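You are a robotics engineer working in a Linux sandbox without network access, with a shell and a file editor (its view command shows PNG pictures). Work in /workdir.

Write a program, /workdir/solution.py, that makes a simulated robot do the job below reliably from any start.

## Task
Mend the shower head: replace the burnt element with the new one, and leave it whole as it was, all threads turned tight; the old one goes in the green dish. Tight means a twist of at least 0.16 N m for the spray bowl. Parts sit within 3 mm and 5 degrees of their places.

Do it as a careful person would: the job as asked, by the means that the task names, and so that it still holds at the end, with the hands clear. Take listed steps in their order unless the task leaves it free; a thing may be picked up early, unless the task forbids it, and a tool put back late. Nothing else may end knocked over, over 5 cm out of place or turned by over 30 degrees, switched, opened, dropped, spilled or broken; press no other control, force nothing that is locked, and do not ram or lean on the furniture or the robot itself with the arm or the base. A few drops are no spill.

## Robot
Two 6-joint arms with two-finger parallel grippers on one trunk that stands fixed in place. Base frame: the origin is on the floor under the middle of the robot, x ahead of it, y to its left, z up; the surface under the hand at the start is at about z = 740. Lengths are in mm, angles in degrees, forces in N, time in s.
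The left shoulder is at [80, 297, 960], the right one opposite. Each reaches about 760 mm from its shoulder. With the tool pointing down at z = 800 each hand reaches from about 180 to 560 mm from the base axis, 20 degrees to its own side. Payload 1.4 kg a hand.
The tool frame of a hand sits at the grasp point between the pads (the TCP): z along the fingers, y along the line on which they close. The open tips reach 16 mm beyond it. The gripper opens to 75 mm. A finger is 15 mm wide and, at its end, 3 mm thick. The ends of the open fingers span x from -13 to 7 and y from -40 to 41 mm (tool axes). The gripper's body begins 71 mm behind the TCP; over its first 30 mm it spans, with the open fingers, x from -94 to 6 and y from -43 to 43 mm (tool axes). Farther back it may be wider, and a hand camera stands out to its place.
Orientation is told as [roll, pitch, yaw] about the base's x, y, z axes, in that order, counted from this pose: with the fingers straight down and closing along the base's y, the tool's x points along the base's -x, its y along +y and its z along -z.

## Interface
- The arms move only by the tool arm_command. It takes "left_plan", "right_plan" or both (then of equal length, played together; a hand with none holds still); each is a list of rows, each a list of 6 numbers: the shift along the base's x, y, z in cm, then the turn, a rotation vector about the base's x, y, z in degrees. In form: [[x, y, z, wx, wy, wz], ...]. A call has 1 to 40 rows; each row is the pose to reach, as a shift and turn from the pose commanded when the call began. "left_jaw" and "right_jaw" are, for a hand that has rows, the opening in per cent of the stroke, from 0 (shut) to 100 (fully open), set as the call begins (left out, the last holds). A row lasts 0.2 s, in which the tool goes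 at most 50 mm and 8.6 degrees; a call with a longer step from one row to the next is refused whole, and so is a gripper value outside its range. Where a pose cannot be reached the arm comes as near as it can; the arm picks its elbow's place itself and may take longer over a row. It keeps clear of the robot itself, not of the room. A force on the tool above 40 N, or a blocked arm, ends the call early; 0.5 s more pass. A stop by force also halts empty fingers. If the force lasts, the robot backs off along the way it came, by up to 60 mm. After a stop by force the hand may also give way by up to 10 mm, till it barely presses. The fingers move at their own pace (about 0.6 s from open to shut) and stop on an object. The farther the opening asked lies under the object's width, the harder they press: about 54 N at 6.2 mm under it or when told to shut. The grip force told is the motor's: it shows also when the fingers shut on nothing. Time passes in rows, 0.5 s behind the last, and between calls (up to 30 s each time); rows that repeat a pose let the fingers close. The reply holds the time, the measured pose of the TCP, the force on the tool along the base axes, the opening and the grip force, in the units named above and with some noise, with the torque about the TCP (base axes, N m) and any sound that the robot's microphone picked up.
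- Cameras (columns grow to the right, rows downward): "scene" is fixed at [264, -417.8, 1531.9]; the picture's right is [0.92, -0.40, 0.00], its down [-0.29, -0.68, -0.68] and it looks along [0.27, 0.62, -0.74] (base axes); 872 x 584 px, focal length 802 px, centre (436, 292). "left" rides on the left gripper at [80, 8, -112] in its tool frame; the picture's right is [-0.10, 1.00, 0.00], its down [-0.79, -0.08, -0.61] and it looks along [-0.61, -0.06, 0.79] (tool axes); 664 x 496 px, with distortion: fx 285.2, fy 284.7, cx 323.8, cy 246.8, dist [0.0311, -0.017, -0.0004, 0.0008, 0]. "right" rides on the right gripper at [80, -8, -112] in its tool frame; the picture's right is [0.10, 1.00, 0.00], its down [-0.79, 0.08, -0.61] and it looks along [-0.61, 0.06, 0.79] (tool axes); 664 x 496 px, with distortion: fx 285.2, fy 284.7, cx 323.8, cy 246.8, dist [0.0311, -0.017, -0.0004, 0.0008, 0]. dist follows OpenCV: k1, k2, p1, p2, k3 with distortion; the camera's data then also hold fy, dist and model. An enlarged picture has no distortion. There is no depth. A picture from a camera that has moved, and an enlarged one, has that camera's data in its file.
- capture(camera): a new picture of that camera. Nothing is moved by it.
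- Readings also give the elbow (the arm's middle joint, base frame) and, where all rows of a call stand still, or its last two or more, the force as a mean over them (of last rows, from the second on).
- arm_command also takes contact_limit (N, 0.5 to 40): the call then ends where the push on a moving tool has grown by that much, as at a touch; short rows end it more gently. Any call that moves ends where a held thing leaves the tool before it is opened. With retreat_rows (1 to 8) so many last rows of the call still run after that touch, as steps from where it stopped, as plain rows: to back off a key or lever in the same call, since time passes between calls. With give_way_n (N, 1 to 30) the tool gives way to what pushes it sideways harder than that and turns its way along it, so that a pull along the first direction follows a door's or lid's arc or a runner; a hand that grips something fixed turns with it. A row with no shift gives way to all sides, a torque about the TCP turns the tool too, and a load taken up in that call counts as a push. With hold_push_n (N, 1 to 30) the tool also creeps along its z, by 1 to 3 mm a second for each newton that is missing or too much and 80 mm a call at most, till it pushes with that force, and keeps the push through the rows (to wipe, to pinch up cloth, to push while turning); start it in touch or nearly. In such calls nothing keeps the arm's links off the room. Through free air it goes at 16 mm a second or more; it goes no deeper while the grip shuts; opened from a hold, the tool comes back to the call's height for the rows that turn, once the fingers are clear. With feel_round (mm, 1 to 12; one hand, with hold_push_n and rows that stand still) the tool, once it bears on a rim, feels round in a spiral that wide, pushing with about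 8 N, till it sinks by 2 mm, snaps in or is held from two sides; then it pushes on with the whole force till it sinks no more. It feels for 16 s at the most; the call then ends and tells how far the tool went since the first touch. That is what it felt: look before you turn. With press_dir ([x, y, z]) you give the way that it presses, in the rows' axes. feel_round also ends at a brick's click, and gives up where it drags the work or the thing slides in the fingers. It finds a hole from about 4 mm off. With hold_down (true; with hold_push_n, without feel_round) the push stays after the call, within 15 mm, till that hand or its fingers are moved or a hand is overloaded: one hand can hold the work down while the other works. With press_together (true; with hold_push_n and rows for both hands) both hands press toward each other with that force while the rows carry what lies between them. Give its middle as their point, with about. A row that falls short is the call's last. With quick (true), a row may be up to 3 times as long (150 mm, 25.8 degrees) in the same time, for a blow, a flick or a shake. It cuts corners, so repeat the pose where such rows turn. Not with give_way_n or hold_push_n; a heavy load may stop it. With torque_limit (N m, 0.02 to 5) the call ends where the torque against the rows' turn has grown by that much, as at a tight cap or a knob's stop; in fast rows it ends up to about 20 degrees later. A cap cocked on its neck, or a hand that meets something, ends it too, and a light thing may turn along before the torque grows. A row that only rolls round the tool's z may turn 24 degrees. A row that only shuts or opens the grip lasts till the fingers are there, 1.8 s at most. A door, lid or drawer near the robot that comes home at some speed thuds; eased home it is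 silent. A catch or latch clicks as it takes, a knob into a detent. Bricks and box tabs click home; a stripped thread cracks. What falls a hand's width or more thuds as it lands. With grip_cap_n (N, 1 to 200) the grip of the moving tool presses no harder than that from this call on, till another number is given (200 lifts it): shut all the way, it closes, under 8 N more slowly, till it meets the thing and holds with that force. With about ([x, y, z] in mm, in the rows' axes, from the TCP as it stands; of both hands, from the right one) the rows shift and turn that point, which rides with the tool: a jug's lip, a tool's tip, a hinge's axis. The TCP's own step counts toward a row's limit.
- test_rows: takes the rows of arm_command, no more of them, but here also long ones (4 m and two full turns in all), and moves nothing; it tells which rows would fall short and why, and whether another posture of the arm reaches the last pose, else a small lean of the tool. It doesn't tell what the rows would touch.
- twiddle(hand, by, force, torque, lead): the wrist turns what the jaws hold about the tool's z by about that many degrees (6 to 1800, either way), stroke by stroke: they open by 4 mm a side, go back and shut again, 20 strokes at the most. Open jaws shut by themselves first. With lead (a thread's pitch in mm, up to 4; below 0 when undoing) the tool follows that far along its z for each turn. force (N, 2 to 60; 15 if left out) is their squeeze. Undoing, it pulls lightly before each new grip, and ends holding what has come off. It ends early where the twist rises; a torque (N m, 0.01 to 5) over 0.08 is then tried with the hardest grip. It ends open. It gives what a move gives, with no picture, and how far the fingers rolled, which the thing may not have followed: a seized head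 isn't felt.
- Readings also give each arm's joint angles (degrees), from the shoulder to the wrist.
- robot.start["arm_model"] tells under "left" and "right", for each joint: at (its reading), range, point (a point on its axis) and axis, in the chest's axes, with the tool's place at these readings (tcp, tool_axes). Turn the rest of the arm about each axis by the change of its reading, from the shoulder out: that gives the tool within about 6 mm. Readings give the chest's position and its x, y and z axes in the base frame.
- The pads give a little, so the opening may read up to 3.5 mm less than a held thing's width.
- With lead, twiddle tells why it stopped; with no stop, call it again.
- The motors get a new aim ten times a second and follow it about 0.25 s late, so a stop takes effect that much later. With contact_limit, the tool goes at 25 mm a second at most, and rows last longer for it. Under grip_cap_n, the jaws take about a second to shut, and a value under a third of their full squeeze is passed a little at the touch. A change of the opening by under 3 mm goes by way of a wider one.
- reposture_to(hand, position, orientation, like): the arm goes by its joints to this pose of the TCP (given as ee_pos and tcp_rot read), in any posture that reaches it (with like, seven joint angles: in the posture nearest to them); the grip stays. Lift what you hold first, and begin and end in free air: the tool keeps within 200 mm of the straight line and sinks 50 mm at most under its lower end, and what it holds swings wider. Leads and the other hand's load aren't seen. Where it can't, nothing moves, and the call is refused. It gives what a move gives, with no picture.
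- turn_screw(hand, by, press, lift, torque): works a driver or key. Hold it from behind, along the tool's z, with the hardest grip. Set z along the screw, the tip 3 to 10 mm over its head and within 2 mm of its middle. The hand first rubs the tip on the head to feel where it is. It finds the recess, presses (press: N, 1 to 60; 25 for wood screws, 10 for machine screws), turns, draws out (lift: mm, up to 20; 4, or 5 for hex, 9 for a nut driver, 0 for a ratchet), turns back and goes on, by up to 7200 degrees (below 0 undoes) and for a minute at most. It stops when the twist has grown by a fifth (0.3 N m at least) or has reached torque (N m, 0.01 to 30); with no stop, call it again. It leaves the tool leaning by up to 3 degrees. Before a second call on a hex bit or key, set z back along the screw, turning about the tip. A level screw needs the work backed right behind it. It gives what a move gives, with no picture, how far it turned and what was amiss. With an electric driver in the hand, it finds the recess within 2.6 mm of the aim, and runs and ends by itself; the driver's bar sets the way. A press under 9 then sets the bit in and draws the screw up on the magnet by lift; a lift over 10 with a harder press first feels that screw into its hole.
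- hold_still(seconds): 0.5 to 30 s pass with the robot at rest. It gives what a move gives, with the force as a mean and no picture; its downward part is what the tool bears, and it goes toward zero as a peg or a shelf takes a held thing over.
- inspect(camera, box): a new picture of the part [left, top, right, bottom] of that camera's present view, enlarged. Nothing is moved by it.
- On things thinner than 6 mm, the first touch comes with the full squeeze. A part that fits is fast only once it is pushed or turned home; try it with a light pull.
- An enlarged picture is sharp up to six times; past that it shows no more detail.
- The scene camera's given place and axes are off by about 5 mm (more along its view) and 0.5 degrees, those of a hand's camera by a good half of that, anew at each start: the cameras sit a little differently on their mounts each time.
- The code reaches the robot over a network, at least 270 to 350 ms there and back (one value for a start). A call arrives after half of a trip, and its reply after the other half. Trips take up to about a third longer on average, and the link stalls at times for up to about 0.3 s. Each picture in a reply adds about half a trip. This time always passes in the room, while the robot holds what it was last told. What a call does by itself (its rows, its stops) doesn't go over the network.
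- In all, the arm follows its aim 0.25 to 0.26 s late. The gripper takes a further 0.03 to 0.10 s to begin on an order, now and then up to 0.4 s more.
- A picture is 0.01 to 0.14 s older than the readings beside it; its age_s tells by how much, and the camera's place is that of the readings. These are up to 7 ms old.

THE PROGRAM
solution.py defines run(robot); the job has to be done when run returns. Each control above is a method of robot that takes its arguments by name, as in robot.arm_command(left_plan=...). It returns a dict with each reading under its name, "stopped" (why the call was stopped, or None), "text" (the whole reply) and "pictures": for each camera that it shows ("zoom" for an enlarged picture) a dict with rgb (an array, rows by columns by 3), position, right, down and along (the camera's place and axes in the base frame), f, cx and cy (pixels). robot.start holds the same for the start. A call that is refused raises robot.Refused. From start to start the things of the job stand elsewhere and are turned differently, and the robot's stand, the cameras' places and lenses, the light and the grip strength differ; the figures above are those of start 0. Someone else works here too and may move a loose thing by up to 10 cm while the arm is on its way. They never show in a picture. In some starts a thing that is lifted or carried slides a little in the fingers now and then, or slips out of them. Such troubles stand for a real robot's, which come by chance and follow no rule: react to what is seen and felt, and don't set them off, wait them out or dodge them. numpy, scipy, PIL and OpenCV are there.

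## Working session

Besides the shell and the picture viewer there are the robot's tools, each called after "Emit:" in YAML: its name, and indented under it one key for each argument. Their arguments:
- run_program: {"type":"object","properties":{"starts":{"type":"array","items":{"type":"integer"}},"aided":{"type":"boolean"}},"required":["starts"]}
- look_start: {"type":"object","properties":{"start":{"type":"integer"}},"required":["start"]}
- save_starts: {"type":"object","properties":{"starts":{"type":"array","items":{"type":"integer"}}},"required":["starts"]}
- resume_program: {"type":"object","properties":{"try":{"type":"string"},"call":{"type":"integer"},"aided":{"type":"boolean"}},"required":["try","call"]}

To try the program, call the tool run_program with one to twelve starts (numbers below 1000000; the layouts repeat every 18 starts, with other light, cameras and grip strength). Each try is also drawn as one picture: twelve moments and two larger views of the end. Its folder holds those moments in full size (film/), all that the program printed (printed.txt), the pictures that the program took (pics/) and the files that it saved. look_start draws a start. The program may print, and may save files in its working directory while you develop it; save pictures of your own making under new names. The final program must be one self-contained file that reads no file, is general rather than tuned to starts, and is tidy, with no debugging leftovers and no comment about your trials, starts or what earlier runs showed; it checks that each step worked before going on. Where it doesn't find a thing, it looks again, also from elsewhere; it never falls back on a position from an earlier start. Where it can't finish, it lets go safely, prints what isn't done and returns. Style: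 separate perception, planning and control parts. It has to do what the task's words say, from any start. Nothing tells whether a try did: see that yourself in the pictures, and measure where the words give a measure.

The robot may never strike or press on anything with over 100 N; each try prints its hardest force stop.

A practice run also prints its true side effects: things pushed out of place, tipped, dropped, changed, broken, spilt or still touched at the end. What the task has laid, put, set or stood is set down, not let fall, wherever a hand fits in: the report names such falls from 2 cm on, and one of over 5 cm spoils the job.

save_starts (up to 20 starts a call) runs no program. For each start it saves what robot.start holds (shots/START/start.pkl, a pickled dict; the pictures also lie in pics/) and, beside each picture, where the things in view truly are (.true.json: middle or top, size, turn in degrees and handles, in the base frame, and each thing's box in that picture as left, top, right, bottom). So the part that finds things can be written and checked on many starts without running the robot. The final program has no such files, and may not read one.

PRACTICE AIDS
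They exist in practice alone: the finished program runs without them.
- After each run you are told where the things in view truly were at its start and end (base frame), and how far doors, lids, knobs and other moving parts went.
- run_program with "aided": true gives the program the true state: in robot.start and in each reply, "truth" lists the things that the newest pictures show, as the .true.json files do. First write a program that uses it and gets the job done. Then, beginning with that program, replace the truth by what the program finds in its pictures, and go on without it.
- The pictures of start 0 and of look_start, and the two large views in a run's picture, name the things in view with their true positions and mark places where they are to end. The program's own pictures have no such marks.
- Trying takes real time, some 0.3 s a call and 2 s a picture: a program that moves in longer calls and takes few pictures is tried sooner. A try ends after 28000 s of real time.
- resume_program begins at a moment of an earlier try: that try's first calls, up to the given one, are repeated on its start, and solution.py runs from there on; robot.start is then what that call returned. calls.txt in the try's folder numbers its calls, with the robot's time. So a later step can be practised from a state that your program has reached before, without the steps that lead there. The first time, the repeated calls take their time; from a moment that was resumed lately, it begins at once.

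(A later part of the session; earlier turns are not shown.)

```bash
cd /workdir && cat src/d_find.py src/e_plan.py
```

```text
def dark_spots(view, size):
    """Pixel centres of small dark spots, about `size` pixels across."""
    grey = cv2.GaussianBlur(view.rgb.astype(np.float32).mean(2), (0, 0), 0.6)
    kernel = cv2.getStructuringElement(cv2.MORPH_ELLIPSE, (int(size * 1.2) * 2 + 3,) * 2)
    ground = cv2.morphologyEx(grey, cv2.MORPH_CLOSE, kernel)
    depth = (ground - grey) / (ground + 10)
    count, labels, stats, _ = cv2.connectedComponentsWithStats((depth > 0.18).astype(np.uint8))
    rows, columns = np.indices(grey.shape)
    mass, x, y = (np.bincount(labels.ravel(), (depth * term).ravel(), count) for term in (1, columns, rows))
    fits = (stats[:, 4] > 0.12 * size ** 2) & (stats[:, 2:4].max(1) < 2.2 * size + 2)
    spots = np.column_stack([x, y])[fits] / mass[fits, None]
    return spots[view.shows(spots)]


def fit_nozzles(view, pose):
    """Sharpens a bowl's pose, its spin included (up to the pattern's period), on its nozzles."""
    scale = view.scale(pose.at(Z * FACE))
    spots = dark_spots(view, 2.2 * scale)
    if len(spots) < 25:
        return Fit(pose)
    tree = cKDTree(spots)
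    on_face = pose.local(view.on_plane(spots, pose.at(Z * FACE), pose.axis))
    on_face = on_face[np.abs(np.hypot(on_face[:, 0], on_face[:, 1]) - 32) < 14, :2]
    pattern = cKDTree(NOZZLES[:, :2])
    shifts = np.array(list(itertools.product(np.linspace(-2.4, 2.4, 7), repeat=2)))
    trials = []
    for spin in np.arange(-0.5, 0.5, 1 / 40) * NOZZLE_PERIOD:
        gaps = pattern.query((on_face - shifts[:, None]) @ turn(Z * spin)[:2, :2])[0]
        score = np.exp(-gaps ** 2 / 1.5).sum(1)
        trials.append((score.max(), spin, shifts[score.argmax()]))
    best = Fit(pose)
    for _, spin, shift in sorted(trials, key=lambda trial: -trial[0])[:4]:
        trial = pose @ Pose([*shift, 0], turn(Z * spin))
        open_ = view.shows(view.project(trial.at(NOZZLES))) & ~BOWL.hides(trial.local(view.camera.p), NOZZLES, 0.5)
        points = NOZZLES[open_]
        if len(points) < 25:
            continue
        for spread in (1.0, 0.7, 0.4, 0.25):
            nearest = spots[tree.query(view.project(trial.at(points)))[1]]
            trial, miss = solve_pose(view, trial, np.repeat(points, 2, 0), np.repeat(nearest, 2, 0),
                                     np.tile(np.eye(2), (len(points), 1)), 1.0, spread * scale, trial, (20, 10, 10))
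        met = np.linalg.norm(miss.reshape(-1, 2), axis=1) < max(0.25 * scale, 0.6)
        if met.sum() > best.count:
            best = Fit(trial, float(met.mean()), float(met.sum()))
    return best


def sharpened(view, outline):
    """The fit of a bowl's outline, or that of its nozzles where they show well."""
    nozzles = fit_nozzles(view, outline.pose)
    return better(Fit(nozzles.pose, outline.share), nozzles) if nozzles.share > 0.4 else outline


def fit_pins(view, pose):
    """Gives an element's pose the spin (up to half a turn) at which its brass pins show."""
    rgb = cv2.GaussianBlur(view.rgb.astype(np.float32), (0, 0), 0.9)
    brass = np.clip(((rgb[..., 1] - rgb[..., 2]) / (rgb[..., 1] + 8) - 0.5) / 0.12, -1, 1)
    eye = pose.local(view.camera.p)
    across = unit(np.cross(Z, eye))
    pin = np.array([across * x + Z * h for h in np.arange(-0.1, PIN_LENGTH, 0.2) for x in np.arange(-1.9, 2, 0.2)
                    if abs(x) < 1.2 + 0.4 * h])
    best = Fit(pose)
    for spin in np.arange(-90, 90, 1.0):
        points = np.concatenate([pin + turn(Z * spin) @ Y * y for y in (-PIN_OFFSET, PIN_OFFSET)])
        pixels = view.project(pose.at(points))
        votes = view.sample(brass, pixels) * (view.shows(pixels) & ~ELEMENT.hides(eye, points))
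        if votes.sum() > max(best.count, 25):
            best = Fit(pose @ Pose(R=turn(Z * spin)), votes.sum() / np.abs(votes).sum(), votes.sum())
    return best


def right_way_round(view, shape, fit):
    """The fit of a lying part, turned end for end if that suits the picture clearly better."""
    if not fit.pose.lying:
        return fit
    turned = refine(view, shape, fit.pose @ Pose(Z * (shape.profile[0, 1] + shape.height), turn(X * 180)))
    return turned if turned.share > fit.share + 0.08 else fit


def fit_holes(view, pose):
    """Gives the housing's pose the spin, within 14 degrees, at which the socket's two holes show."""
    span = np.arange(-4.6, 4.7, 0.1)
    patch = np.array([[x, y, SOCKET_TOP] for x in span for y in span if np.hypot(x, y) < 4.6])
    inside = np.hypot(patch[:, 0], patch[:, 1]) < HOLE_RADIUS

    def contrast(spin, y):
        tone = view.sample(view.tone, view.project(pose.at(patch + turn(Z * spin) @ Y * y)))
        unlike = np.minimum(np.linalg.norm(tone - np.median(tone[~inside], 0), axis=1), 0.3)
        return unlike[inside].mean() - unlike[~inside].mean()
    spin = max(np.arange(-14, 14.1, 0.5), key=lambda spin: contrast(spin, PIN_OFFSET) + contrast(spin, -PIN_OFFSET))
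    return pose @ Pose(R=turn(Z * spin))


def is_blue(tone):
    return (tone[..., 2] - tone[..., 0] > 0.38) & (tone[..., 2] - tone[..., 1] > 0.12)


def is_red(tone):
    warm, yellow = tone[..., 0] - tone[..., 1], tone[..., 1] - tone[..., 2]
    return (warm > 0.42) & (warm - yellow > 0.32)


def is_dull(tone):
    return np.ptp(tone, axis=-1) < 0.5


def is_green(tone):
    return (tone[..., 1] - tone[..., 0] > 0.08) & (2 * tone[..., 1] - tone[..., 0] - tone[..., 2] > 0.33)


def is_wood(tone):
    return (tone[..., 0] - tone[..., 2] > 0.45) & (tone[..., 1] - tone[..., 2] > 0.25) & (tone[..., 0] > 4.7)


def patches(view, colour, height, least):
    """Middles of the patches of a colour (over `least` mm square), laid at a height; largest first."""
    mask = (colour(view.tone) & (view.blocked == 0)).astype(np.uint8)
    _, _, stats, middles = cv2.connectedComponentsWithStats(cv2.morphologyEx(mask, cv2.MORPH_OPEN, np.ones((2, 2))))
    found = []
    for pixels, middle in zip(stats[1:, 4], middles[1:]):
        if view.rays(middle)[2] < -0.05:
            point = view.on_plane(middle, Z * height)
            area = pixels / view.scale(point) ** 2
            if area > least and np.all((point[:2] > WORK_AREA[0]) & (point[:2] < WORK_AREA[1])):
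                found.append((area, point))
    return [point for _, point in sorted(found, key=lambda item: -item[0])]


def at_height(view, pose, shape, height):
    """Slides a pose along the line of sight till its middle lies at a height."""
    middle = pose.at(Z * shape.height / 2)
    return pose.shifted(view.on_plane(view.project(middle), Z * height) - middle)


def find_handle(view, bowl):
    """The heading of the white handle under the screwed-on bowl, or None."""
    headings = np.arange(0, 360, 2.0)
    plumb = Pose(bowl.p, swing(Z, bowl.axis))
    white = np.median(view.sample(view.tone, view.project(plumb.at(0.95 * NOZZLES + Z * 2.8))), 0)

    def whiteness(across):
        strip = np.array([[r, y, 22 - BOWL_SEAT] for r in np.arange(66, 110, 4) for y in across], float)
        points = np.concatenate([strip @ turn(Z * a).T for a in headings])
        pixels, eye = view.project(plumb.at(points)), plumb.local(view.camera.p)
        seen = view.shows(pixels) & ~BOWL.hides(eye, points, 4)
        seen &= ~HOUSING.hides(eye + Z * BOWL_SEAT, points + Z * BOWL_SEAT, 4)
        tone = view.sample(view.tone, pixels) - white
        return (seen & (tone.min(1) > -0.4) & (np.ptp(tone, axis=1) < 0.25)).reshape(len(headings), -1).mean(1)

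    score = whiteness((-5, 0, 5)) - whiteness((-32, 32))
    if score.max() < 0.35:
        return None
    offsets = wrap(headings - headings[score.argmax()])
    near = (np.abs(offsets) < 16) & (score > 0)
    return headings[score.argmax()] + np.average(offsets[near], weights=score[near])


def find_dish(view, near, reach):
    """Fits the dish (origin on its floor) within `reach` of a point, by its rim: its floor may gleam."""
    cell, border = 2.0, 44
    span = np.arange(-reach - border * cell, reach + border * cell + 1, cell)
    square = np.stack(np.meshgrid(*[np.arange(-border, border + 1) * cell] * 2), -1)
    patterns = {}
    for yaw in np.arange(0, 90, 5.0):
        beyond = np.linalg.norm(np.maximum(np.abs(square @ turn(Z * yaw)[:2, :2]) - 40, 0), axis=-1) - 13
        rim, around = np.abs(beyond) < 2.5, np.abs(beyond - 9) < 5
        patterns[yaw] = (rim / rim.sum() - 0.5 * around / around.sum()).astype(np.float32)
    best = Fit(None)
    for rise in np.arange(-36, 37, 4.0) if np.linalg.norm(near - view.camera.p) < 500 else [0.0]:
        plane = np.stack(np.broadcast_arrays(near[0] + span, near[1] + span[:, None], BOARD_TOP + 20 + rise), -1)
        pixels = view.project(plane)
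        green = view.shows(pixels) & (view.camera.local(plane)[..., 2] > 20) & is_green(view.sample(view.tone, pixels))
        for yaw, pattern in patterns.items():
            score = cv2.matchTemplate(green.astype(np.float32), pattern, cv2.TM_CCORR)
            row, column = np.unravel_index(score.argmax(), score.shape)
            if score.max() > best.share:
                best = Fit(Pose([*plane[row + border, column + border, :2], BOARD_TOP + 4], turn(Z * yaw)), score.max())
    return best


def dish_filled(view, dish):
    """Whether something dark that isn't green lies in the dish."""
    span = np.arange(-46, 47, 2.0)
    tone = view.sample(view.tone, view.project(dish.at([[x, y, 16] for x in span for y in span])))
    return np.mean((tone[:, 0] > tone[:, 1] - 0.03) & (tone[:, 1] < 4.9)) > 0.06


def resting_poses(shape, spot, step):
    """The ways in which a part can stand, lean or lie on a spot, about `step` degrees apart."""
    turns = [turn(Z * angle) @ turn(Y * tilt) for tilt in np.arange(0, 181, step)
             for angle in np.linspace(0, 360, int(400 / step * np.sin(np.radians(tilt))) + 1, endpoint=False)]
    return [Pose(spot + Z * shape.middle_height(R @ Z) - R @ Z * shape.height / 2, R) for R in turns]


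def has_colour(view, shape, pose, colour):
    """Whether a part's top end has a colour, on its face or, as that may gleam, on its near side."""
    radius, height = shape.profile[-2]
    eye = pose.local(view.camera.p)
    points = np.array([turn(Z * angle) @ unit(flat(eye)) * r + Z * h
                       for angle in (-40, 0, 40) for r, h in ((radius, height - 6), (radius / 3, height))])
    tone = view.sample(view.tone, view.project(pose.at(points)))
    shown = next((test for test, least in ((is_red, 0.3), (is_blue, 0.3), (is_dull, 0.6))
                  if test(tone).mean() > least), None)
    return shown is (is_dull if shape.hides(eye, points).all() else colour)


def likely_spots(view, shape, colour, spots):
    """Where on the board a part seems to rest in a wide picture, likeliest first."""
    found = []
    for spot in spots:
        if view.camera.local(spot)[2] > 100 and view.shows(view.project(spot)):
            for score, pose in search(view, shape, resting_poses(shape, spot, 30), 45, keep=3, detail=20):
                middle = at_height(view, pose, shape, spot[2] + shape.height / 2).at(Z * shape.height / 2)
                if has_colour(view, shape, pose, colour):
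                    found.append((score, middle - Z * shape.height / 2))
    found.sort(key=lambda item: -item[0])
    return [spot for k, (_, spot) in enumerate(found)
            if all(np.linalg.norm(spot - better) > shape.radius for _, better in found[:k])]


def fit_resting(view, shape, colour, spot):
    """Fits a part that rests in any way about a spot, in an enlarged picture."""
    fits = [Fit(Pose(spot))]
    for _, start in search(view, shape, resting_poses(shape, spot, 15), 30, keep=12, detail=25):
        fit = Fit(start)
        for reach in (2 + shape.radius / 9, 2 + shape.radius / 9, 3.0):
            fit = refine(view, shape, fit.pose, reach=reach, sway=(20.0, 15.0, 0.01))
        if has_colour(view, shape, fit.pose, colour):
            fits.append(fit)
    return right_way_round(view, shape, max(fits, key=lambda fit: fit.share * fit.count))


# ======================================================================================
# Planning
# ======================================================================================

ARM_BASES = {"left": np.array([60.0, 300.0, 960.0]), "right": np.array([60.0, -300.0, 960.0])}
UPPER_ARM, FOREARM = 264.0, 252.2
PAD = np.array([0.0, 0.0, 8.0])        # the point of the tool frame that goes onto a part's axis
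CAMERA = np.array([87.0, 0.0, -121.0])


def bearing(side, point):
    return heading(np.asarray(point) - ARM_BASES[side])


def tool_yaw(side, tool):
    """The heading of a tool pose, within half a turn of the arm's own."""
    return bearing(side, tool.p) + wrap(heading(tool.R[:, 1]) - 90 - bearing(side, tool.p))


def joint_margin(side, tool):
    """How far the arm stays from its nearest limit (mm of reach or degrees of a wrist joint)."""
    wrist = tool.at([-43.9, 0, -166.3])
    out = unit(flat(wrist - ARM_BASES[side]))
    across = np.cross(Z, out)
    pointing = unit(tool.axis - (tool.axis @ across) * across)
    span = wrist - 73.7 * pointing - ARM_BASES[side] - 20 * out
    length = min(np.linalg.norm(span), UPPER_ARM + FOREARM - 0.01)
    bend = np.arccos(np.clip((FOREARM ** 2 + length ** 2 - UPPER_ARM ** 2) / (2 * FOREARM * length), -1, 1))
    pitch = np.degrees(np.arctan2(span[2], span @ out) - bend - np.arctan2(pointing[2], pointing @ out)) - 14.15
    sideways = np.degrees(np.arcsin(tool.axis @ across))
    roll = angle_between(across - (across @ tool.axis) * tool.axis, tool.R[:, 1])
    return min(UPPER_ARM + FOREARM - np.linalg.norm(span), span @ out - 90,
               84 - abs(wrap(pitch)), 88 - abs(sideways), 118 - roll)


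def grasp_pose(point, yaw, lean, roll=0.0):
    """The tool pose that has the pads at a point."""
    axes = attitude(yaw, lean, roll)
    return Pose(point - axes @ PAD, axes)


class Body:
    """The hand and its load as upright pegs: a point of the tool frame, a radius and a depth."""

    def __init__(self, width, load=None, grip=None):
        finger = [(0, 2, 11, 7), (-10, 4, -10, 16), (-5, 13, -50, 15), (-45, 13, -50, 18), (-78, 10, -60, 16)]
        balls = [(x, side * (width / 2 + y), z, r) for x, y, z, r in finger for side in (-1, 1)]
        balls += [(*CAMERA, 24), (40, 0, -121, 12), (-20, 0, -100, 36), (-65, 0, -100, 36), (-44, 0, -166, 45)]
        self.balls = np.array(balls, float)
        self.load, self.grip = load, grip

    def pegs(self, tool):
        """Rows of x, y, lowest z and radius."""
        radii = self.balls[:, 3]
        pegs = np.column_stack([tool.at(self.balls[:, :3]) - np.outer(radii, Z), radii])
        if self.load:
            pegs = np.vstack([pegs, load_pegs(self.load, tool @ self.grip)])
        return pegs


def load_pegs(shape, pose):
    droop = shape.radius * np.hypot(*pose.axis[:2])
    return np.array([[*(pose.at(Z * h) - Z * droop), shape.radius] for h in (0, shape.height)])


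class Obstacles:
    """What stands on the board, as upright posts (x, y, top, radius), and the card behind it."""

    def __init__(self, posts=(), board=None):
        self.posts = np.array(posts, float).reshape(-1, 4)
        self.board = board

    def gaps(self, pegs):
        """Sideways and upward gaps between each peg and each post."""
        apart = np.linalg.norm(pegs[:, None, :2] - self.posts[:, :2], axis=2)
        return apart - pegs[:, None, 3] - self.posts[:, 3], pegs[:, None, 2] - self.posts[:, 2]

    def clearance(self, pegs):
        room = np.maximum(*self.gaps(pegs)).min(initial=100.0)
        if self.board:
            room = min(room, (BOARD_SPAN[1, 0] + 15 - self.board.local(pegs[:, :3])[:, 0] - pegs[:, 3]).min())
        return room

    def lift(self, pegs, margin):
        """How far the pegs must rise to keep the margin from the board and from all posts."""
        sideways, upward = self.gaps(pegs)
        return margin - min(upward[sideways < margin + 10].min(initial=1e3), pegs[:, 2].min() - BOARD_TOP)


def between(side, start, goal, fractions):
    """Poses on the way from start to goal, swinging round the arm's base."""
    base = ARM_BASES[side]
    polar = np.array([[bearing(side, pose.p), np.linalg.norm(flat(pose.p - base)), pose.p[2] - base[2],
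                       tool_yaw(side, pose)] for pose in (start, goal)])
    first, last = (turn(-Z * yaw) @ pose.R for yaw, pose in zip(polar[:, 3], (start, goal)))
    rest = turn_vector(last @ first.T)
    poses = []
    for f in fractions:
        angle, radius, height, yaw = polar[0] + f * (polar[1] - polar[0])
        poses.append(Pose(base + turn(Z * angle) @ [radius, 0, height], turn(Z * yaw) @ turn(f * rest) @ first))
    return poses


def relieved(side, tool):
    """The tool pose, leaning outward as far as the arm needs it."""
    if joint_margin(side, tool) > 10:
        return tool
    across = np.cross(unit(flat(tool.p - ARM_BASES[side])), Z)
    lean = max(range(0, 41, 4), key=lambda a: min(joint_margin(side, tool.turned(turn(across * a))), 10) - a / 8)
    return tool.turned(turn(across * lean))


def raised(poses, body, obstacles, margin):
    """Poses of a way, lifted into one hump over the obstacles."""
    needed = np.array([pose.p[2] + max(obstacles.lift(body.pegs(pose), margin), 0) for pose in poses])
    steps = np.arange(len(poses))
    sloped = (needed - 14.0 * np.maximum(np.abs(steps[:, None] - steps) - 1, 0)).max(1)
    heights = np.maximum(sloped, np.minimum(np.maximum.accumulate(needed), np.maximum.accumulate(needed[::-1])[::-1]))
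    return [pose.shifted(Z * (z - pose.p[2])) for pose, z in zip(poses, heights)]


def route(side, start, goal, body, obstacles, margin):
    """A low way over the obstacles: straight up, across and straight down, as needed."""
    sweep = np.linalg.norm(flat(goal.p - start.p)) + 2.5 * np.linalg.norm(turn_vector(goal.R @ start.R.T))
    poses = raised(between(side, start, goal, np.linspace(0, 1, int(sweep / 12) + 2)), body, obstacles, margin)
    return raised([relieved(side, pose) for pose in poses], body, obstacles, margin) + [goal]


def paced(start, poses, step, angle):
    """Poses along a way at an even pace: at most `step` mm and `angle` degrees apart."""
    way = [start] + list(poses)
    turns = [turn_vector(b.R @ a.R.T) for a, b in zip(way, way[1:])]
    costs = [max(np.linalg.norm(b.p - a.p) / step, np.linalg.norm(w) / angle, 1e-6)
             for a, b, w in zip(way, way[1:], turns)]
    marks = np.r_[0, np.cumsum(costs)]
    result = []
    for mark in np.linspace(0, marks[-1], int(np.ceil(marks[-1])) + 1)[1:]:
        k = min(np.searchsorted(marks, mark) - 1, len(costs) - 1)
        f = (mark - marks[k]) / costs[k]
        result.append(Pose(way[k].p + f * (way[k + 1].p - way[k].p), turn(f * turns[k]) @ way[k].R))
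    return result


def ease(side, poses, body, obstacles):
    """A merit of a set of tool poses: negative if one is out of reach or touches something."""
    reach = min(joint_margin(side, pose) for pose in poses) - 6
    room = min(obstacles.clearance(body.pegs(pose)) for pose in poses) - 4
    worst = min(reach, room, min(pose.at(CAMERA)[2] for pose in poses) - BOARD_TOP - 38)
    return worst if worst < 0 else np.sqrt(min(reach, 40)) + np.sqrt(min(room, 25))


def viewpoint(side, point, distance):
    """The tool pose from which the camera looks down on a point, past the fingers, as steeply as it can."""
    yaw, tools = bearing(side, point), []
    for lean in range(10, 51, 5):
        axes = attitude(yaw, lean)
        tools.append(Pose(point - axes @ (CAMERA + distance * turn(-Y * 12) @ Z), axes))
    return max(tools, key=lambda tool: min(joint_margin(side, tool), 15))


def yaws_around(side, point, spread=115):
    return bearing(side, point) + np.arange(-spread, spread + 1, 5.0)
```

```bash
cd /workdir && cat src/f_control.py; python dev/rev.py 047 | cut -c1-260
```

```text
# ======================================================================================
# Control
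# ======================================================================================

FULL_OPENING = 75.0
BRISK, STEADY, GENTLE = (30.0, 7.0), (16.0, 5.0), (6.0, 3.0)      # mm and degrees a row
HOP = 12.0
HEADROOM = 28.0                        # under what is carried, which may slide down in the fingers


class Trouble(Exception):
    """A step that didn't work."""


class Lost(Trouble):
    """A part is no longer where it was expected, in the hand or on the board."""


class Rig:
    """The link to the robot, with its latest readings."""

    def __init__(self, robot):
        self.robot = robot
        self.readings = dict(robot.start)
        self.sounds = ""
        self.wide = {name: View(picture) for name, picture in robot.start["pictures"].items()}

    def call(self, control, **arguments):
        try:
            reply = getattr(self.robot, control)(**arguments)
        except self.robot.Refused as refusal:
            raise Trouble(f"{control} was refused: {refusal}") from refusal
        self.readings.update(reply)
        self.sounds += "".join(line for line in reply["text"].splitlines() if line.startswith("heard"))
        return reply

    def listen(self):
        """What was heard since the last listening."""
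        sounds, self.sounds = self.sounds, ""
        return sounds

    def picture(self, name, point=None, radius=None):
        """A camera's whole picture, or an enlarged one of a ball (in the camera's frame)."""
        if point is None:
            return self.call("capture", camera=name)["pictures"][name]
        wide, depth = self.wide[name], max(point[2], 40.0)
        half = wide.size / 2 * np.clip(2 * wide.f * radius / depth / wide.size[1], 1 / 6, 1)
        middle = np.clip(wide.centre + wide.f * point[:2] / depth, half, wide.size - half)
        box = [int(round(edge)) for edge in (*(middle - half), *(middle + half))]
        return self.call("inspect", camera=name, box=box)["pictures"]["zoom"]


class SceneCamera:
    """The fixed camera; `offset` makes it agree with the left hand."""

    def __init__(self, rig):
        self.rig = rig
        self.offset = np.zeros(3)

    def look(self, point=None, radius=None):
        local = None if point is None else self.rig.wide["scene"].camera.local(point - self.offset)
        picture = self.rig.picture("scene", local, radius)
        return View(picture, camera=camera_of(picture).shifted(self.offset))


class Hand:
    """One arm with its gripper and camera.

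    The joints read a few degrees off, so poses are levelled by `tilt`, which is taken from
    upright parts that the camera sees, and the camera's place is set right on the fingers.
    """

    def __init__(self, rig, side):
        self.rig, self.side = rig, side
        self.tilt = np.eye(3)
        self.eye = self.mount = self.pose.inverse() @ rig.wide[side].camera
        self.load = self.grip = self.grip_width = None

    def reading(self, name):
        return self.rig.readings[f"{self.side}_{name}"]

    @property
    def pose(self):
        axes = Rotation.from_euler("xyz", self.reading("tcp_rot"), degrees=True).as_matrix()
        return Pose(self.reading("ee_pos"), self.tilt @ axes @ FINGERS_DOWN)

    @property
    def yaw(self):
        """The heading of the fingers, counted the way that the wrist can turn."""
        return tool_yaw(self.side, self.pose)

    @property
    def width(self):
        return float(self.reading("width"))

    @property
    def held(self):
        return self.pose @ self.grip

    @property
    def body(self):
        return Body(self.width, self.load and self.load.shape, self.grip)

    def look(self, point=None, radius=None, masked=True):
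        local = None if point is None else (self.pose @ self.eye).local(point)
        picture = self.rig.picture(self.side, local, radius)
        tool = camera_of(picture) @ self.mount.inverse()
        self.rig.readings[f"{self.side}_ee_pos"] = tool.p
        self.rig.readings[f"{self.side}_tcp_rot"] = Rotation.from_matrix(tool.R @ FINGERS_DOWN).as_euler("xyz", True)
        hulls = [self.pose.at(hull) for hull in hand_hulls(self.width)] if masked else []
        return View(picture, hulls, self.pose @ self.eye)

    def calibrate(self):
        """Finds where the camera really sits, from the outline of the open fingers."""
        view = self.look(self.pose.at(Z * -12), 50, masked=False)
        fit = locate(view, finger_outline(FULL_OPENING), self.pose, 8, sway=(4, 0.05, 0.05))
        if fit.share > 0.6:
            self.eye = fit.pose.inverse() @ view.camera
        return fit.share > 0.6

    def level(self, seen, *others, true_axis=Z):
        """Takes a part whose true axis is known as the plumb line; returns the poses set right."""
        correction = swing(seen.axis, true_axis)
        self.tilt = correction @ self.tilt
        return [pose.turned(correction, self.pose.p) for pose in (seen, *others)]

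    def play(self, poses, origin=None, **options):
        """Plays poses as rows, counted from `origin` (the present pose). Returns why it stopped."""
        origin = origin or self.pose
        for first in range(0, len(poses), 40):
            rows = [[*map(float, (pose.p - origin.p) / 10), *map(float, turn_vector(pose.R @ origin.R.T))]
                    for pose in poses[first:first + 40]]
            reply = self.rig.call("arm_command", **{f"{self.side}_plan": rows}, **options)
            if reply["stopped"]:
                return reply["stopped"]
            origin = poses[first:first + 40][-1]
        return None

    def follow(self, *legs, pace=STEADY, origin=None, opening=None, **options):
        """Goes along legs, each a list of poses, at an even pace and comes to rest."""
        if opening is not None:
            options[f"{self.side}_jaw"] = float(np.clip(100 * opening / FULL_OPENING, 0, 100))
        rows = [origin or self.pose]
        for leg in legs:
            rows += paced(rows[-1], leg, *pace)
        stop = self.play(rows[1:] + rows[-1:], origin, **options)
        if self.load and self.width < self.grip_width / 2:
            part, self.load = self.load, None
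            part.lose(self.held)
            raise Lost(f"the {part.name} slipped out of the fingers")
        return stop

    def hop(self, goal, *before, pace=GENTLE, **options):
        """Goes to a pose nearby, always with the same descent: the joints' friction then acts alike."""
        up = HOP * unit(Z - 0.25 * unit(flat(goal.p - ARM_BASES[self.side])))
        start = before[-1][-1] if before else self.pose
        rise = [start.shifted(Z * max(goal.p[2] + up[2] - start.p[2], 0))]
        descent = [[goal.shifted(up * share)] for share in (1, 0.55, 0.25, 0.1, 0)]
        return self.follow(*before, rise, *descent, pace=pace, **options)

    def shift(self, offset, pace=GENTLE, **options):
        return self.follow([self.pose.shifted(offset)], pace=pace, **options)

    def back_off(self):
        """Lifts the empty fingers off whatever they touch, then draws them back."""
        lifted = self.pose.shifted(Z * 45)
        self.follow([lifted], [lifted.shifted(-70 * lifted.axis)])

    def travel(self, goal, obstacles, opening=None):
        """Goes to a pose over whatever stands in the way."""
        body = self.body if opening is None else Body(max(opening, self.width))
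        way = route(self.side, self.pose, goal, body, obstacles, HEADROOM)
        stop = self.follow(way, pace=STEADY if self.load else BRISK, opening=opening)
        if np.linalg.norm(self.pose.p - goal.p) > 30:
            raise Trouble(f"the {self.side} hand didn't get to its goal ({stop or 'out of reach'})")

    def turn_along(self, way, rise, **options):
        """Turns the hand round a knob along a rehearsed way, rising meanwhile."""
        poses = []
        for f in np.linspace(0, len(way) - 1, 40):
            k = min(int(f), len(way) - 2)
            a, b = way[k], way[k + 1]
            axes = turn((f - k) * turn_vector(b.R @ a.R.T)) @ a.R
            pad = a.at(PAD) + (f - k) * (b.at(PAD) - a.at(PAD)) + Z * rise * f / (len(way) - 1)
            poses.append(Pose(pad - axes @ PAD, axes))
        return self.follow(poses[1:], origin=poses[0], **options)

    def holding(self, place):
        """The tool pose that has the load at a pose."""
        return place @ self.grip.inverse()

    def standing_on(self, spot, yaw):
        """The load's pose when it stands on a spot, with the hand at a yaw."""
        return Pose(spot, turn(Z * (yaw - self.yaw)) @ swing(self.held.axis, Z) @ self.held.R)

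    def lying_on(self, spot, yaw):
        """The load's pose when it lies on a spot; one that stands is tipped away from the hand."""
        shape, axis = self.load.shape, self.held.axis
        top = flat(axis) if self.held.lying else turn(Z * self.yaw) @ X * axis[2]
        axes = turn(Z * (yaw - self.yaw)) @ swing(axis, unit(top) - Z * shape.taper) @ self.held.R
        return Pose(spot + Z * shape.radius - axes @ Z * shape.height / 2, axes)

    def open(self, opening):
        self.load = None
        self.follow([self.pose], opening=opening)

    def close(self, force):
        self.follow([self.pose], opening=0, grip_cap_n=float(force))

    def downward(self, slant):
        """A way down that draws back by `slant` a mm: leaning fingers tend to push outward."""
        return turn(Z * self.yaw) @ [-slant, 0, -1]

    def pushing(self, force, slant=0.0):
        """The options with which a move keeps up a downward push."""
        return {"hold_push_n": float(force), "press_dir": unit(self.downward(slant)).tolist()}

    def press(self, force, seconds=1.0, slant=0.0, **options):
        """Creeps down till the tool pushes with a force."""
        return self.play([self.pose] * int(seconds * 5), **self.pushing(force, slant), **options)
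047_start200 prepare@0 remove_bowl@10 
    !16 Trouble: the spray bowl isn't where it was remove_chamber@104 
    !115 FORCED DROP chamber row 10 of 22 [514.2 382.6 862.7] <thud@116> 
    !117 Trouble: the chamber slipped out of the fingers 
    !126 Trouble: the chamber lies the other way round <stop@158> 
    !158 Trouble: the chamber slipped out of the fingers <reach@159> <stop@188> 
    !188 Trouble: the chamber slipped out of the fingers <reach@189> discard_burnt@238 <pop@253> insert_new@267 
    !283 FORCED DROP new element row 6 of 21 [435.4 242.9 823.7] 
    !285 Trouble: the new element slipped out of the fingers <snap@318> refit_chamber@323 
    !347 FORCED DROP chamber row 4 of 9 [520.1 240.2 810.3] refit_bowl@366 <stop@381> 
    !381 Trouble: the spray bowl slipped out of the fingers withdraw@514
    min: BOWL=0.36@15 resting ELEMENT=0.91@7 shape=0.62@369 dots=0.06@15 resting BOWL=0.26@387 HOUSING_SIDE=0.14@501 CHAMBER=0.31@351 resting CHAMBER=0.23@193 HOUSING=0.77@243 ELEMENT=0.81@315 pins=0.53@298
047_start201 prepare@0 remove_bowl@10 
    !16 Trouble: the spray bowl isn't where it was remove_chamber@124 discard_burnt@142 <pop@157> 
    !161 FORCED DROP burnt element row 15 of 16 [ 489.3 -124.2  836. ] 
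    !163 Trouble: the burnt element slipped out of the fingers <reach@164> insert_new@168 
    !180 FORCED DROP new element row 6 of 8 [526.3  96.9 809. ] 
    !182 Trouble: the new element slipped out of the fingers <snap@216> refit_chamber@221 refit_bowl@261 withdraw@374
    min: BOWL=0.16@36 resting ELEMENT=0.87@7 shape=0.67@33 dots=0.02@36 resting BOWL=0.1@23 HOUSING_SIDE=0.47@291 CHAMBER=0.76@223 HOUSING=0.78@147 ELEMENT=0.83@170 pins=0.0@197
047_start202 prepare@0 remove_bowl@10 remove_chamber@100 
    !113 FORCED DROP chamber row 9 of 18 [472.6 252.7 834.4] 
    !115 Trouble: the chamber slipped out of the fingers discard_burnt@136 <pop@153> 
    !160 FORCED DROP burnt element row 2 of 7 [ 458.1 -114.4  818.4] 
    !162 Trouble: the burnt element slipped out of the fingers insert_new@167 <snap@221> refit_chamber@226 refit_bowl@254 withdraw@369
    min: BOWL=0.58@98 resting ELEMENT=0.83@7 shape=0.62@12 dots=0.15@269 HOUSING_SIDE=0.48@355 CHAMBER=0.73@106 resting CHAMBER=0.79@119 HOUSING=0.76@141 ELEMENT=0.83@212 pins=0.62@191
047_start203 prepare@0 remove_bowl@10 remove_chamber@104 
    !115 FORCED DROP chamber row 9 of 19 [476.7 352.  844.1] <thud@116> 
    !117 Trouble: the chamber slipped out of the fingers 
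    !124 Trouble: the chamber isn't where it was discard_burnt@145 <pop@166> insert_new@180 <snap@223> refit_chamber@228 
    !246 FORCED DROP chamber row 7 of 8 [474.7 238.  852.1] 
    !248 Trouble: the chamber slipped out of the fingers refit_bowl@280 withdraw@407
    min: BOWL=0.63@63 resting ELEMENT=0.8@7 shape=0.59@12 dots=0.0@299 HOUSING_SIDE=0.39@384 CHAMBER=0.24@124 resting CHAMBER=0.96@128 HOUSING=0.81@150 ELEMENT=0.78@186 pins=0.53@203
047_start204 prepare@0 remove_bowl@10 <stop@85> 
    !85 Trouble: the spray bowl slipped out of the fingers remove_chamber@111 
    !122 FORCED DROP chamber row 5 of 21 [524.9 300.7 862.6] 
    !124 Trouble: the chamber slipped out of the fingers 
    !141 Trouble: the chamber lies the other way round discard_burnt@159 <pop@176> insert_new@190 <snap@215> refit_chamber@220 <stop@230> 
    !230 Trouble: the chamber slipped out of the fingers <stop@241> 
    !241 Trouble: the chamber slipped out of the fingers <stop@272> 
    !272 Trouble: the chamber slipped out of the fingers <reach@273> 
    !306 Trouble: the chamber doesn't go down over the socket 
    !322 Trouble: the chamber doesn't go down over the socket 
    !342 Trouble: the chamber doesn't go down over the socket 
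    !361 Trouble: the chamber doesn't go down over the socket 
    !384 Trouble: the chamber doesn't go down over the socket free_hands@384 withdraw@384 
    !393 Not done: putting back the chamber, screwing the spray bowl on tight.
    min: BOWL=0.73@17 resting ELEMENT=0.88@7 shape=0.61@12 dots=0.71@15 HOUSING_SIDE=0.49@101 resting BOWL=0.83@89 CHAMBER=0.18@363 resting CHAMBER=0.83@127 HOUSING=0.68@360 ELEMENT=0.76@192 pins=0.58@199
047_start205 prepare@0 remove_bowl@10 remove_chamber@108 
    !119 FORCED DROP chamber row 15 of 26 [509.1 348.2 861.6] <thud@120> 
    !121 Trouble: the chamber slipped out of the fingers discard_burnt@132 <pop@147> insert_new@161 
    !173 FORCED DROP new element row 3 of 8 [516.6 140.5 825.6] 
    !175 Trouble: the new element slipped out of the fingers <snap@230> refit_chamber@235 refit_bowl@267 withdraw@394
    min: BOWL=0.68@316 resting ELEMENT=0.82@179 shape=0.63@270 dots=0.75@316 HOUSING_SIDE=0.48@296 CHAMBER=0.81@110 resting CHAMBER=0.0@127 HOUSING=0.78@137 ELEMENT=0.84@197 pins=0.59@204
047_start206 prepare@0 remove_bowl@10 remove_chamber@100 
    !113 FORCED DROP chamber row 3 of 19 [530.9 162.9 862.1] 
    !115 Trouble: the chamber slipped out of the fingers 
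    !125 Trouble: the chamber lies the other way round discard_burnt@157 <pop@172> insert_new@186 
    !202 FORCED DROP new element row 5 of 7 [526.8 140.5 815.1] 
    !204 Trouble: the new element slipped out of the fingers <snap@252> refit_chamber@257 <F14@273> <F12@277> 
    !277 FORCED DROP chamber row 10 of 11 [517.9 140.8 835.2] <F11@290> <F17@294> <F24@298> <pop, thud@302> <stop@302> 
    !305 Trouble: the housing can't be made out 
    !315 Trouble: the chamber isn't where it was <reach@320> 
    !321 Trouble: the chamber lies the other way round <reach@322> <reach@324> <stop@348> <stop@350> <stop@352> <stop@354> <stop@356> <stop@358> 
    !360 Trouble: the fingers missed the chamber 
    !366 Trouble: the chamber lies the other way round <stop@373> <F39@375> <F38@378> <stop@381> <F39@383> <stop@386> 
    !388 Trouble: the fingers missed the chamber 
    !394 Trouble: the chamber lies the other way round <stop@401> <F40@403> <F38@406> <stop@409> <F37@411> <stop@414> 
    !416 Trouble: the fingers missed the chamber free_hands@416 withdraw@418 
    !418 Not done: putting back the chamber, screwing the spray bowl on tight.
    min: BOWL=0.67@80 resting ELEMENT=0.78@7 shape=0.66@12 dots=0.69@29 HOUSING_SIDE=0.5@90 CHAMBER=0.25@304 resting CHAMBER=0.43@118 HOUSING=0.2@305 ELEMENT=0.74@210 pins=0.0@197
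047_start207 prepare@0 remove_bowl@18 remove_chamber@112 
    !123 FORCED DROP chamber row 16 of 19 [454.  339.3 794.2] 
    !125 Trouble: the chamber slipped out of the fingers discard_burnt@130 <pop@146> insert_new@160 
    !179 FORCED DROP new element row 4 of 8 [477.6 149.  814.5] 
    !181 Trouble: the new element slipped out of the fingers <reach@182> <snap@208> refit_chamber@213 
    !216 Trouble: the chamber isn't where it was 
    !238 FORCED DROP chamber row 5 of 8 [469.  142.7 843.9] 
    !240 Trouble: the chamber slipped out of the fingers refit_bowl@273 withdraw@388
    min: BOWL=0.68@310 resting ELEMENT=0.0@7 shape=0.64@276 dots=0.84@288 HOUSING_SIDE=0.48@102 CHAMBER=0.19@216 resting CHAMBER=0.32@222 HOUSING=0.78@134 ELEMENT=0.81@162 pins=0.0@192
047_start208 prepare@0 remove_bowl@10 remove_chamber@98 <stop@109> 
    !109 Trouble: the chamber slipped out of the fingers <reach@133> 
    !133 Trouble: the left hand didn't get to its goal (out of reach) <reach@134> <reach@136> 
    !136 Trouble: the left hand didn't get to its goal (out of reach) <reach@137> <reach@139> 
    !139 Trouble: the left hand didn't get to its goal (out of reach) <reach@140> <reach@142> 
    !142 Trouble: the left hand didn't get to its goal (out of reach) <reach@143> <reach@145> 
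    !145 Trouble: the left hand didn't get to its goal (out of reach) <reach@146> <reach@148> 
    !148 Trouble: the left hand didn't get to its goal (out of reach) <reach@149> <reach@151> 
    !151 Trouble: the left hand didn't get to its goal (out of reach) free_hands@151 <reach@152> withdraw@153 
    !153 Not done: taking out the chamber, putting the burnt element in the dish, plugging in the new element, putting 
    min: BOWL=0.74@63 resting ELEMENT=0.86@7 shape=0.66@12 dots=0.81@27 HOUSING_SIDE=0.49@88 CHAMBER=0.88@102 resting CHAMBER=0.3@121
047_start209 prepare@0 remove_bowl@10 remove_chamber@96 discard_burnt@114 <pop@131> insert_new@145 
    !164 FORCED DROP new element row 2 of 8 [526.5 143.3 811. ] 
    !166 Trouble: the new element slipped out of the fingers <snap@201> refit_chamber@206 
    !224 FORCED DROP chamber row 7 of 8 [525.6 139.7 845.4] 
    !226 Trouble: the chamber slipped out of the fingers refit_bowl@261 
    !279 FORCED DROP spray bowl row 4 of 7 [526.1 141.  859.4] 
    !281 Trouble: the spray bowl slipped out of the fingers withdraw@425
    min: BOWL=0.5@19 resting ELEMENT=0.87@7 shape=0.64@12 dots=0.06@323 HOUSING_SIDE=0.48@335 CHAMBER=0.63@208 HOUSING=0.67@156 ELEMENT=0.75@172 pins=0.0@179 resting CHAMBER=0.97@230 resting BOWL=0.74@285
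047_start210 prepare@0 remove_bowl@10 remove_chamber@98 
    !113 FORCED DROP chamber row 11 of 19 [474.8 322.2 827.7] 
    !115 Trouble: the chamber slipped out of the fingers discard_burnt@138 <pop@155> insert_new@169 
    !177 FORCED DROP new element row 23 of 26 [419.9 115.6 829.1] 
    !179 Trouble: the new element slipped out of the fingers <snap@212> refit_chamber@217 refit_bowl@254 
    !271 FORCED DROP spray bowl row 1 of 7 [480.  190.3 862.6] 
    !273 Trouble: the spray bowl slipped out of the fingers withdraw@413
    min: BOWL=0.66@38 resting ELEMENT=0.91@7 shape=0.66@256 dots=0.58@285 HOUSING_SIDE=0.49@407 CHAMBER=0.69@123 resting CHAMBER=0.96@119 HOUSING=0.83@143 ELEMENT=0.83@171 pins=0.42@192 resting BOWL=0.82@277
047_start211 prepare@0 remove_bowl@10 
    !88 FORCED DROP spray bowl row 8 of 21 [585.1 230.  870.3] 
    !90 Trouble: the spray bowl slipped out of the fingers remove_chamber@117 
    !128 FORCED DROP chamber row 6 of 18 [526.4 218.5 858.4] <thud@129> 
    !130 Trouble: the chamber slipped out of the fingers discard_burnt@167 <pop@184> insert_new@198 <snap@233> refit_chamber@238 
    !258 FORCED DROP chamber row 7 of 8 [528.2 141.4 840.9] 
    !260 Trouble: the chamber slipped out of the fingers refit_bowl@295 withdraw@416
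    min: BOWL=0.57@66 resting ELEMENT=0.87@7 shape=0.6@298 dots=0.47@310 HOUSING_SIDE=0.49@322 resting BOWL=0.25@95 CHAMBER=0.77@253 resting CHAMBER=0.82@133 HOUSING=0.77@172 ELEMENT=0.84@200 pins=0.66@222
```

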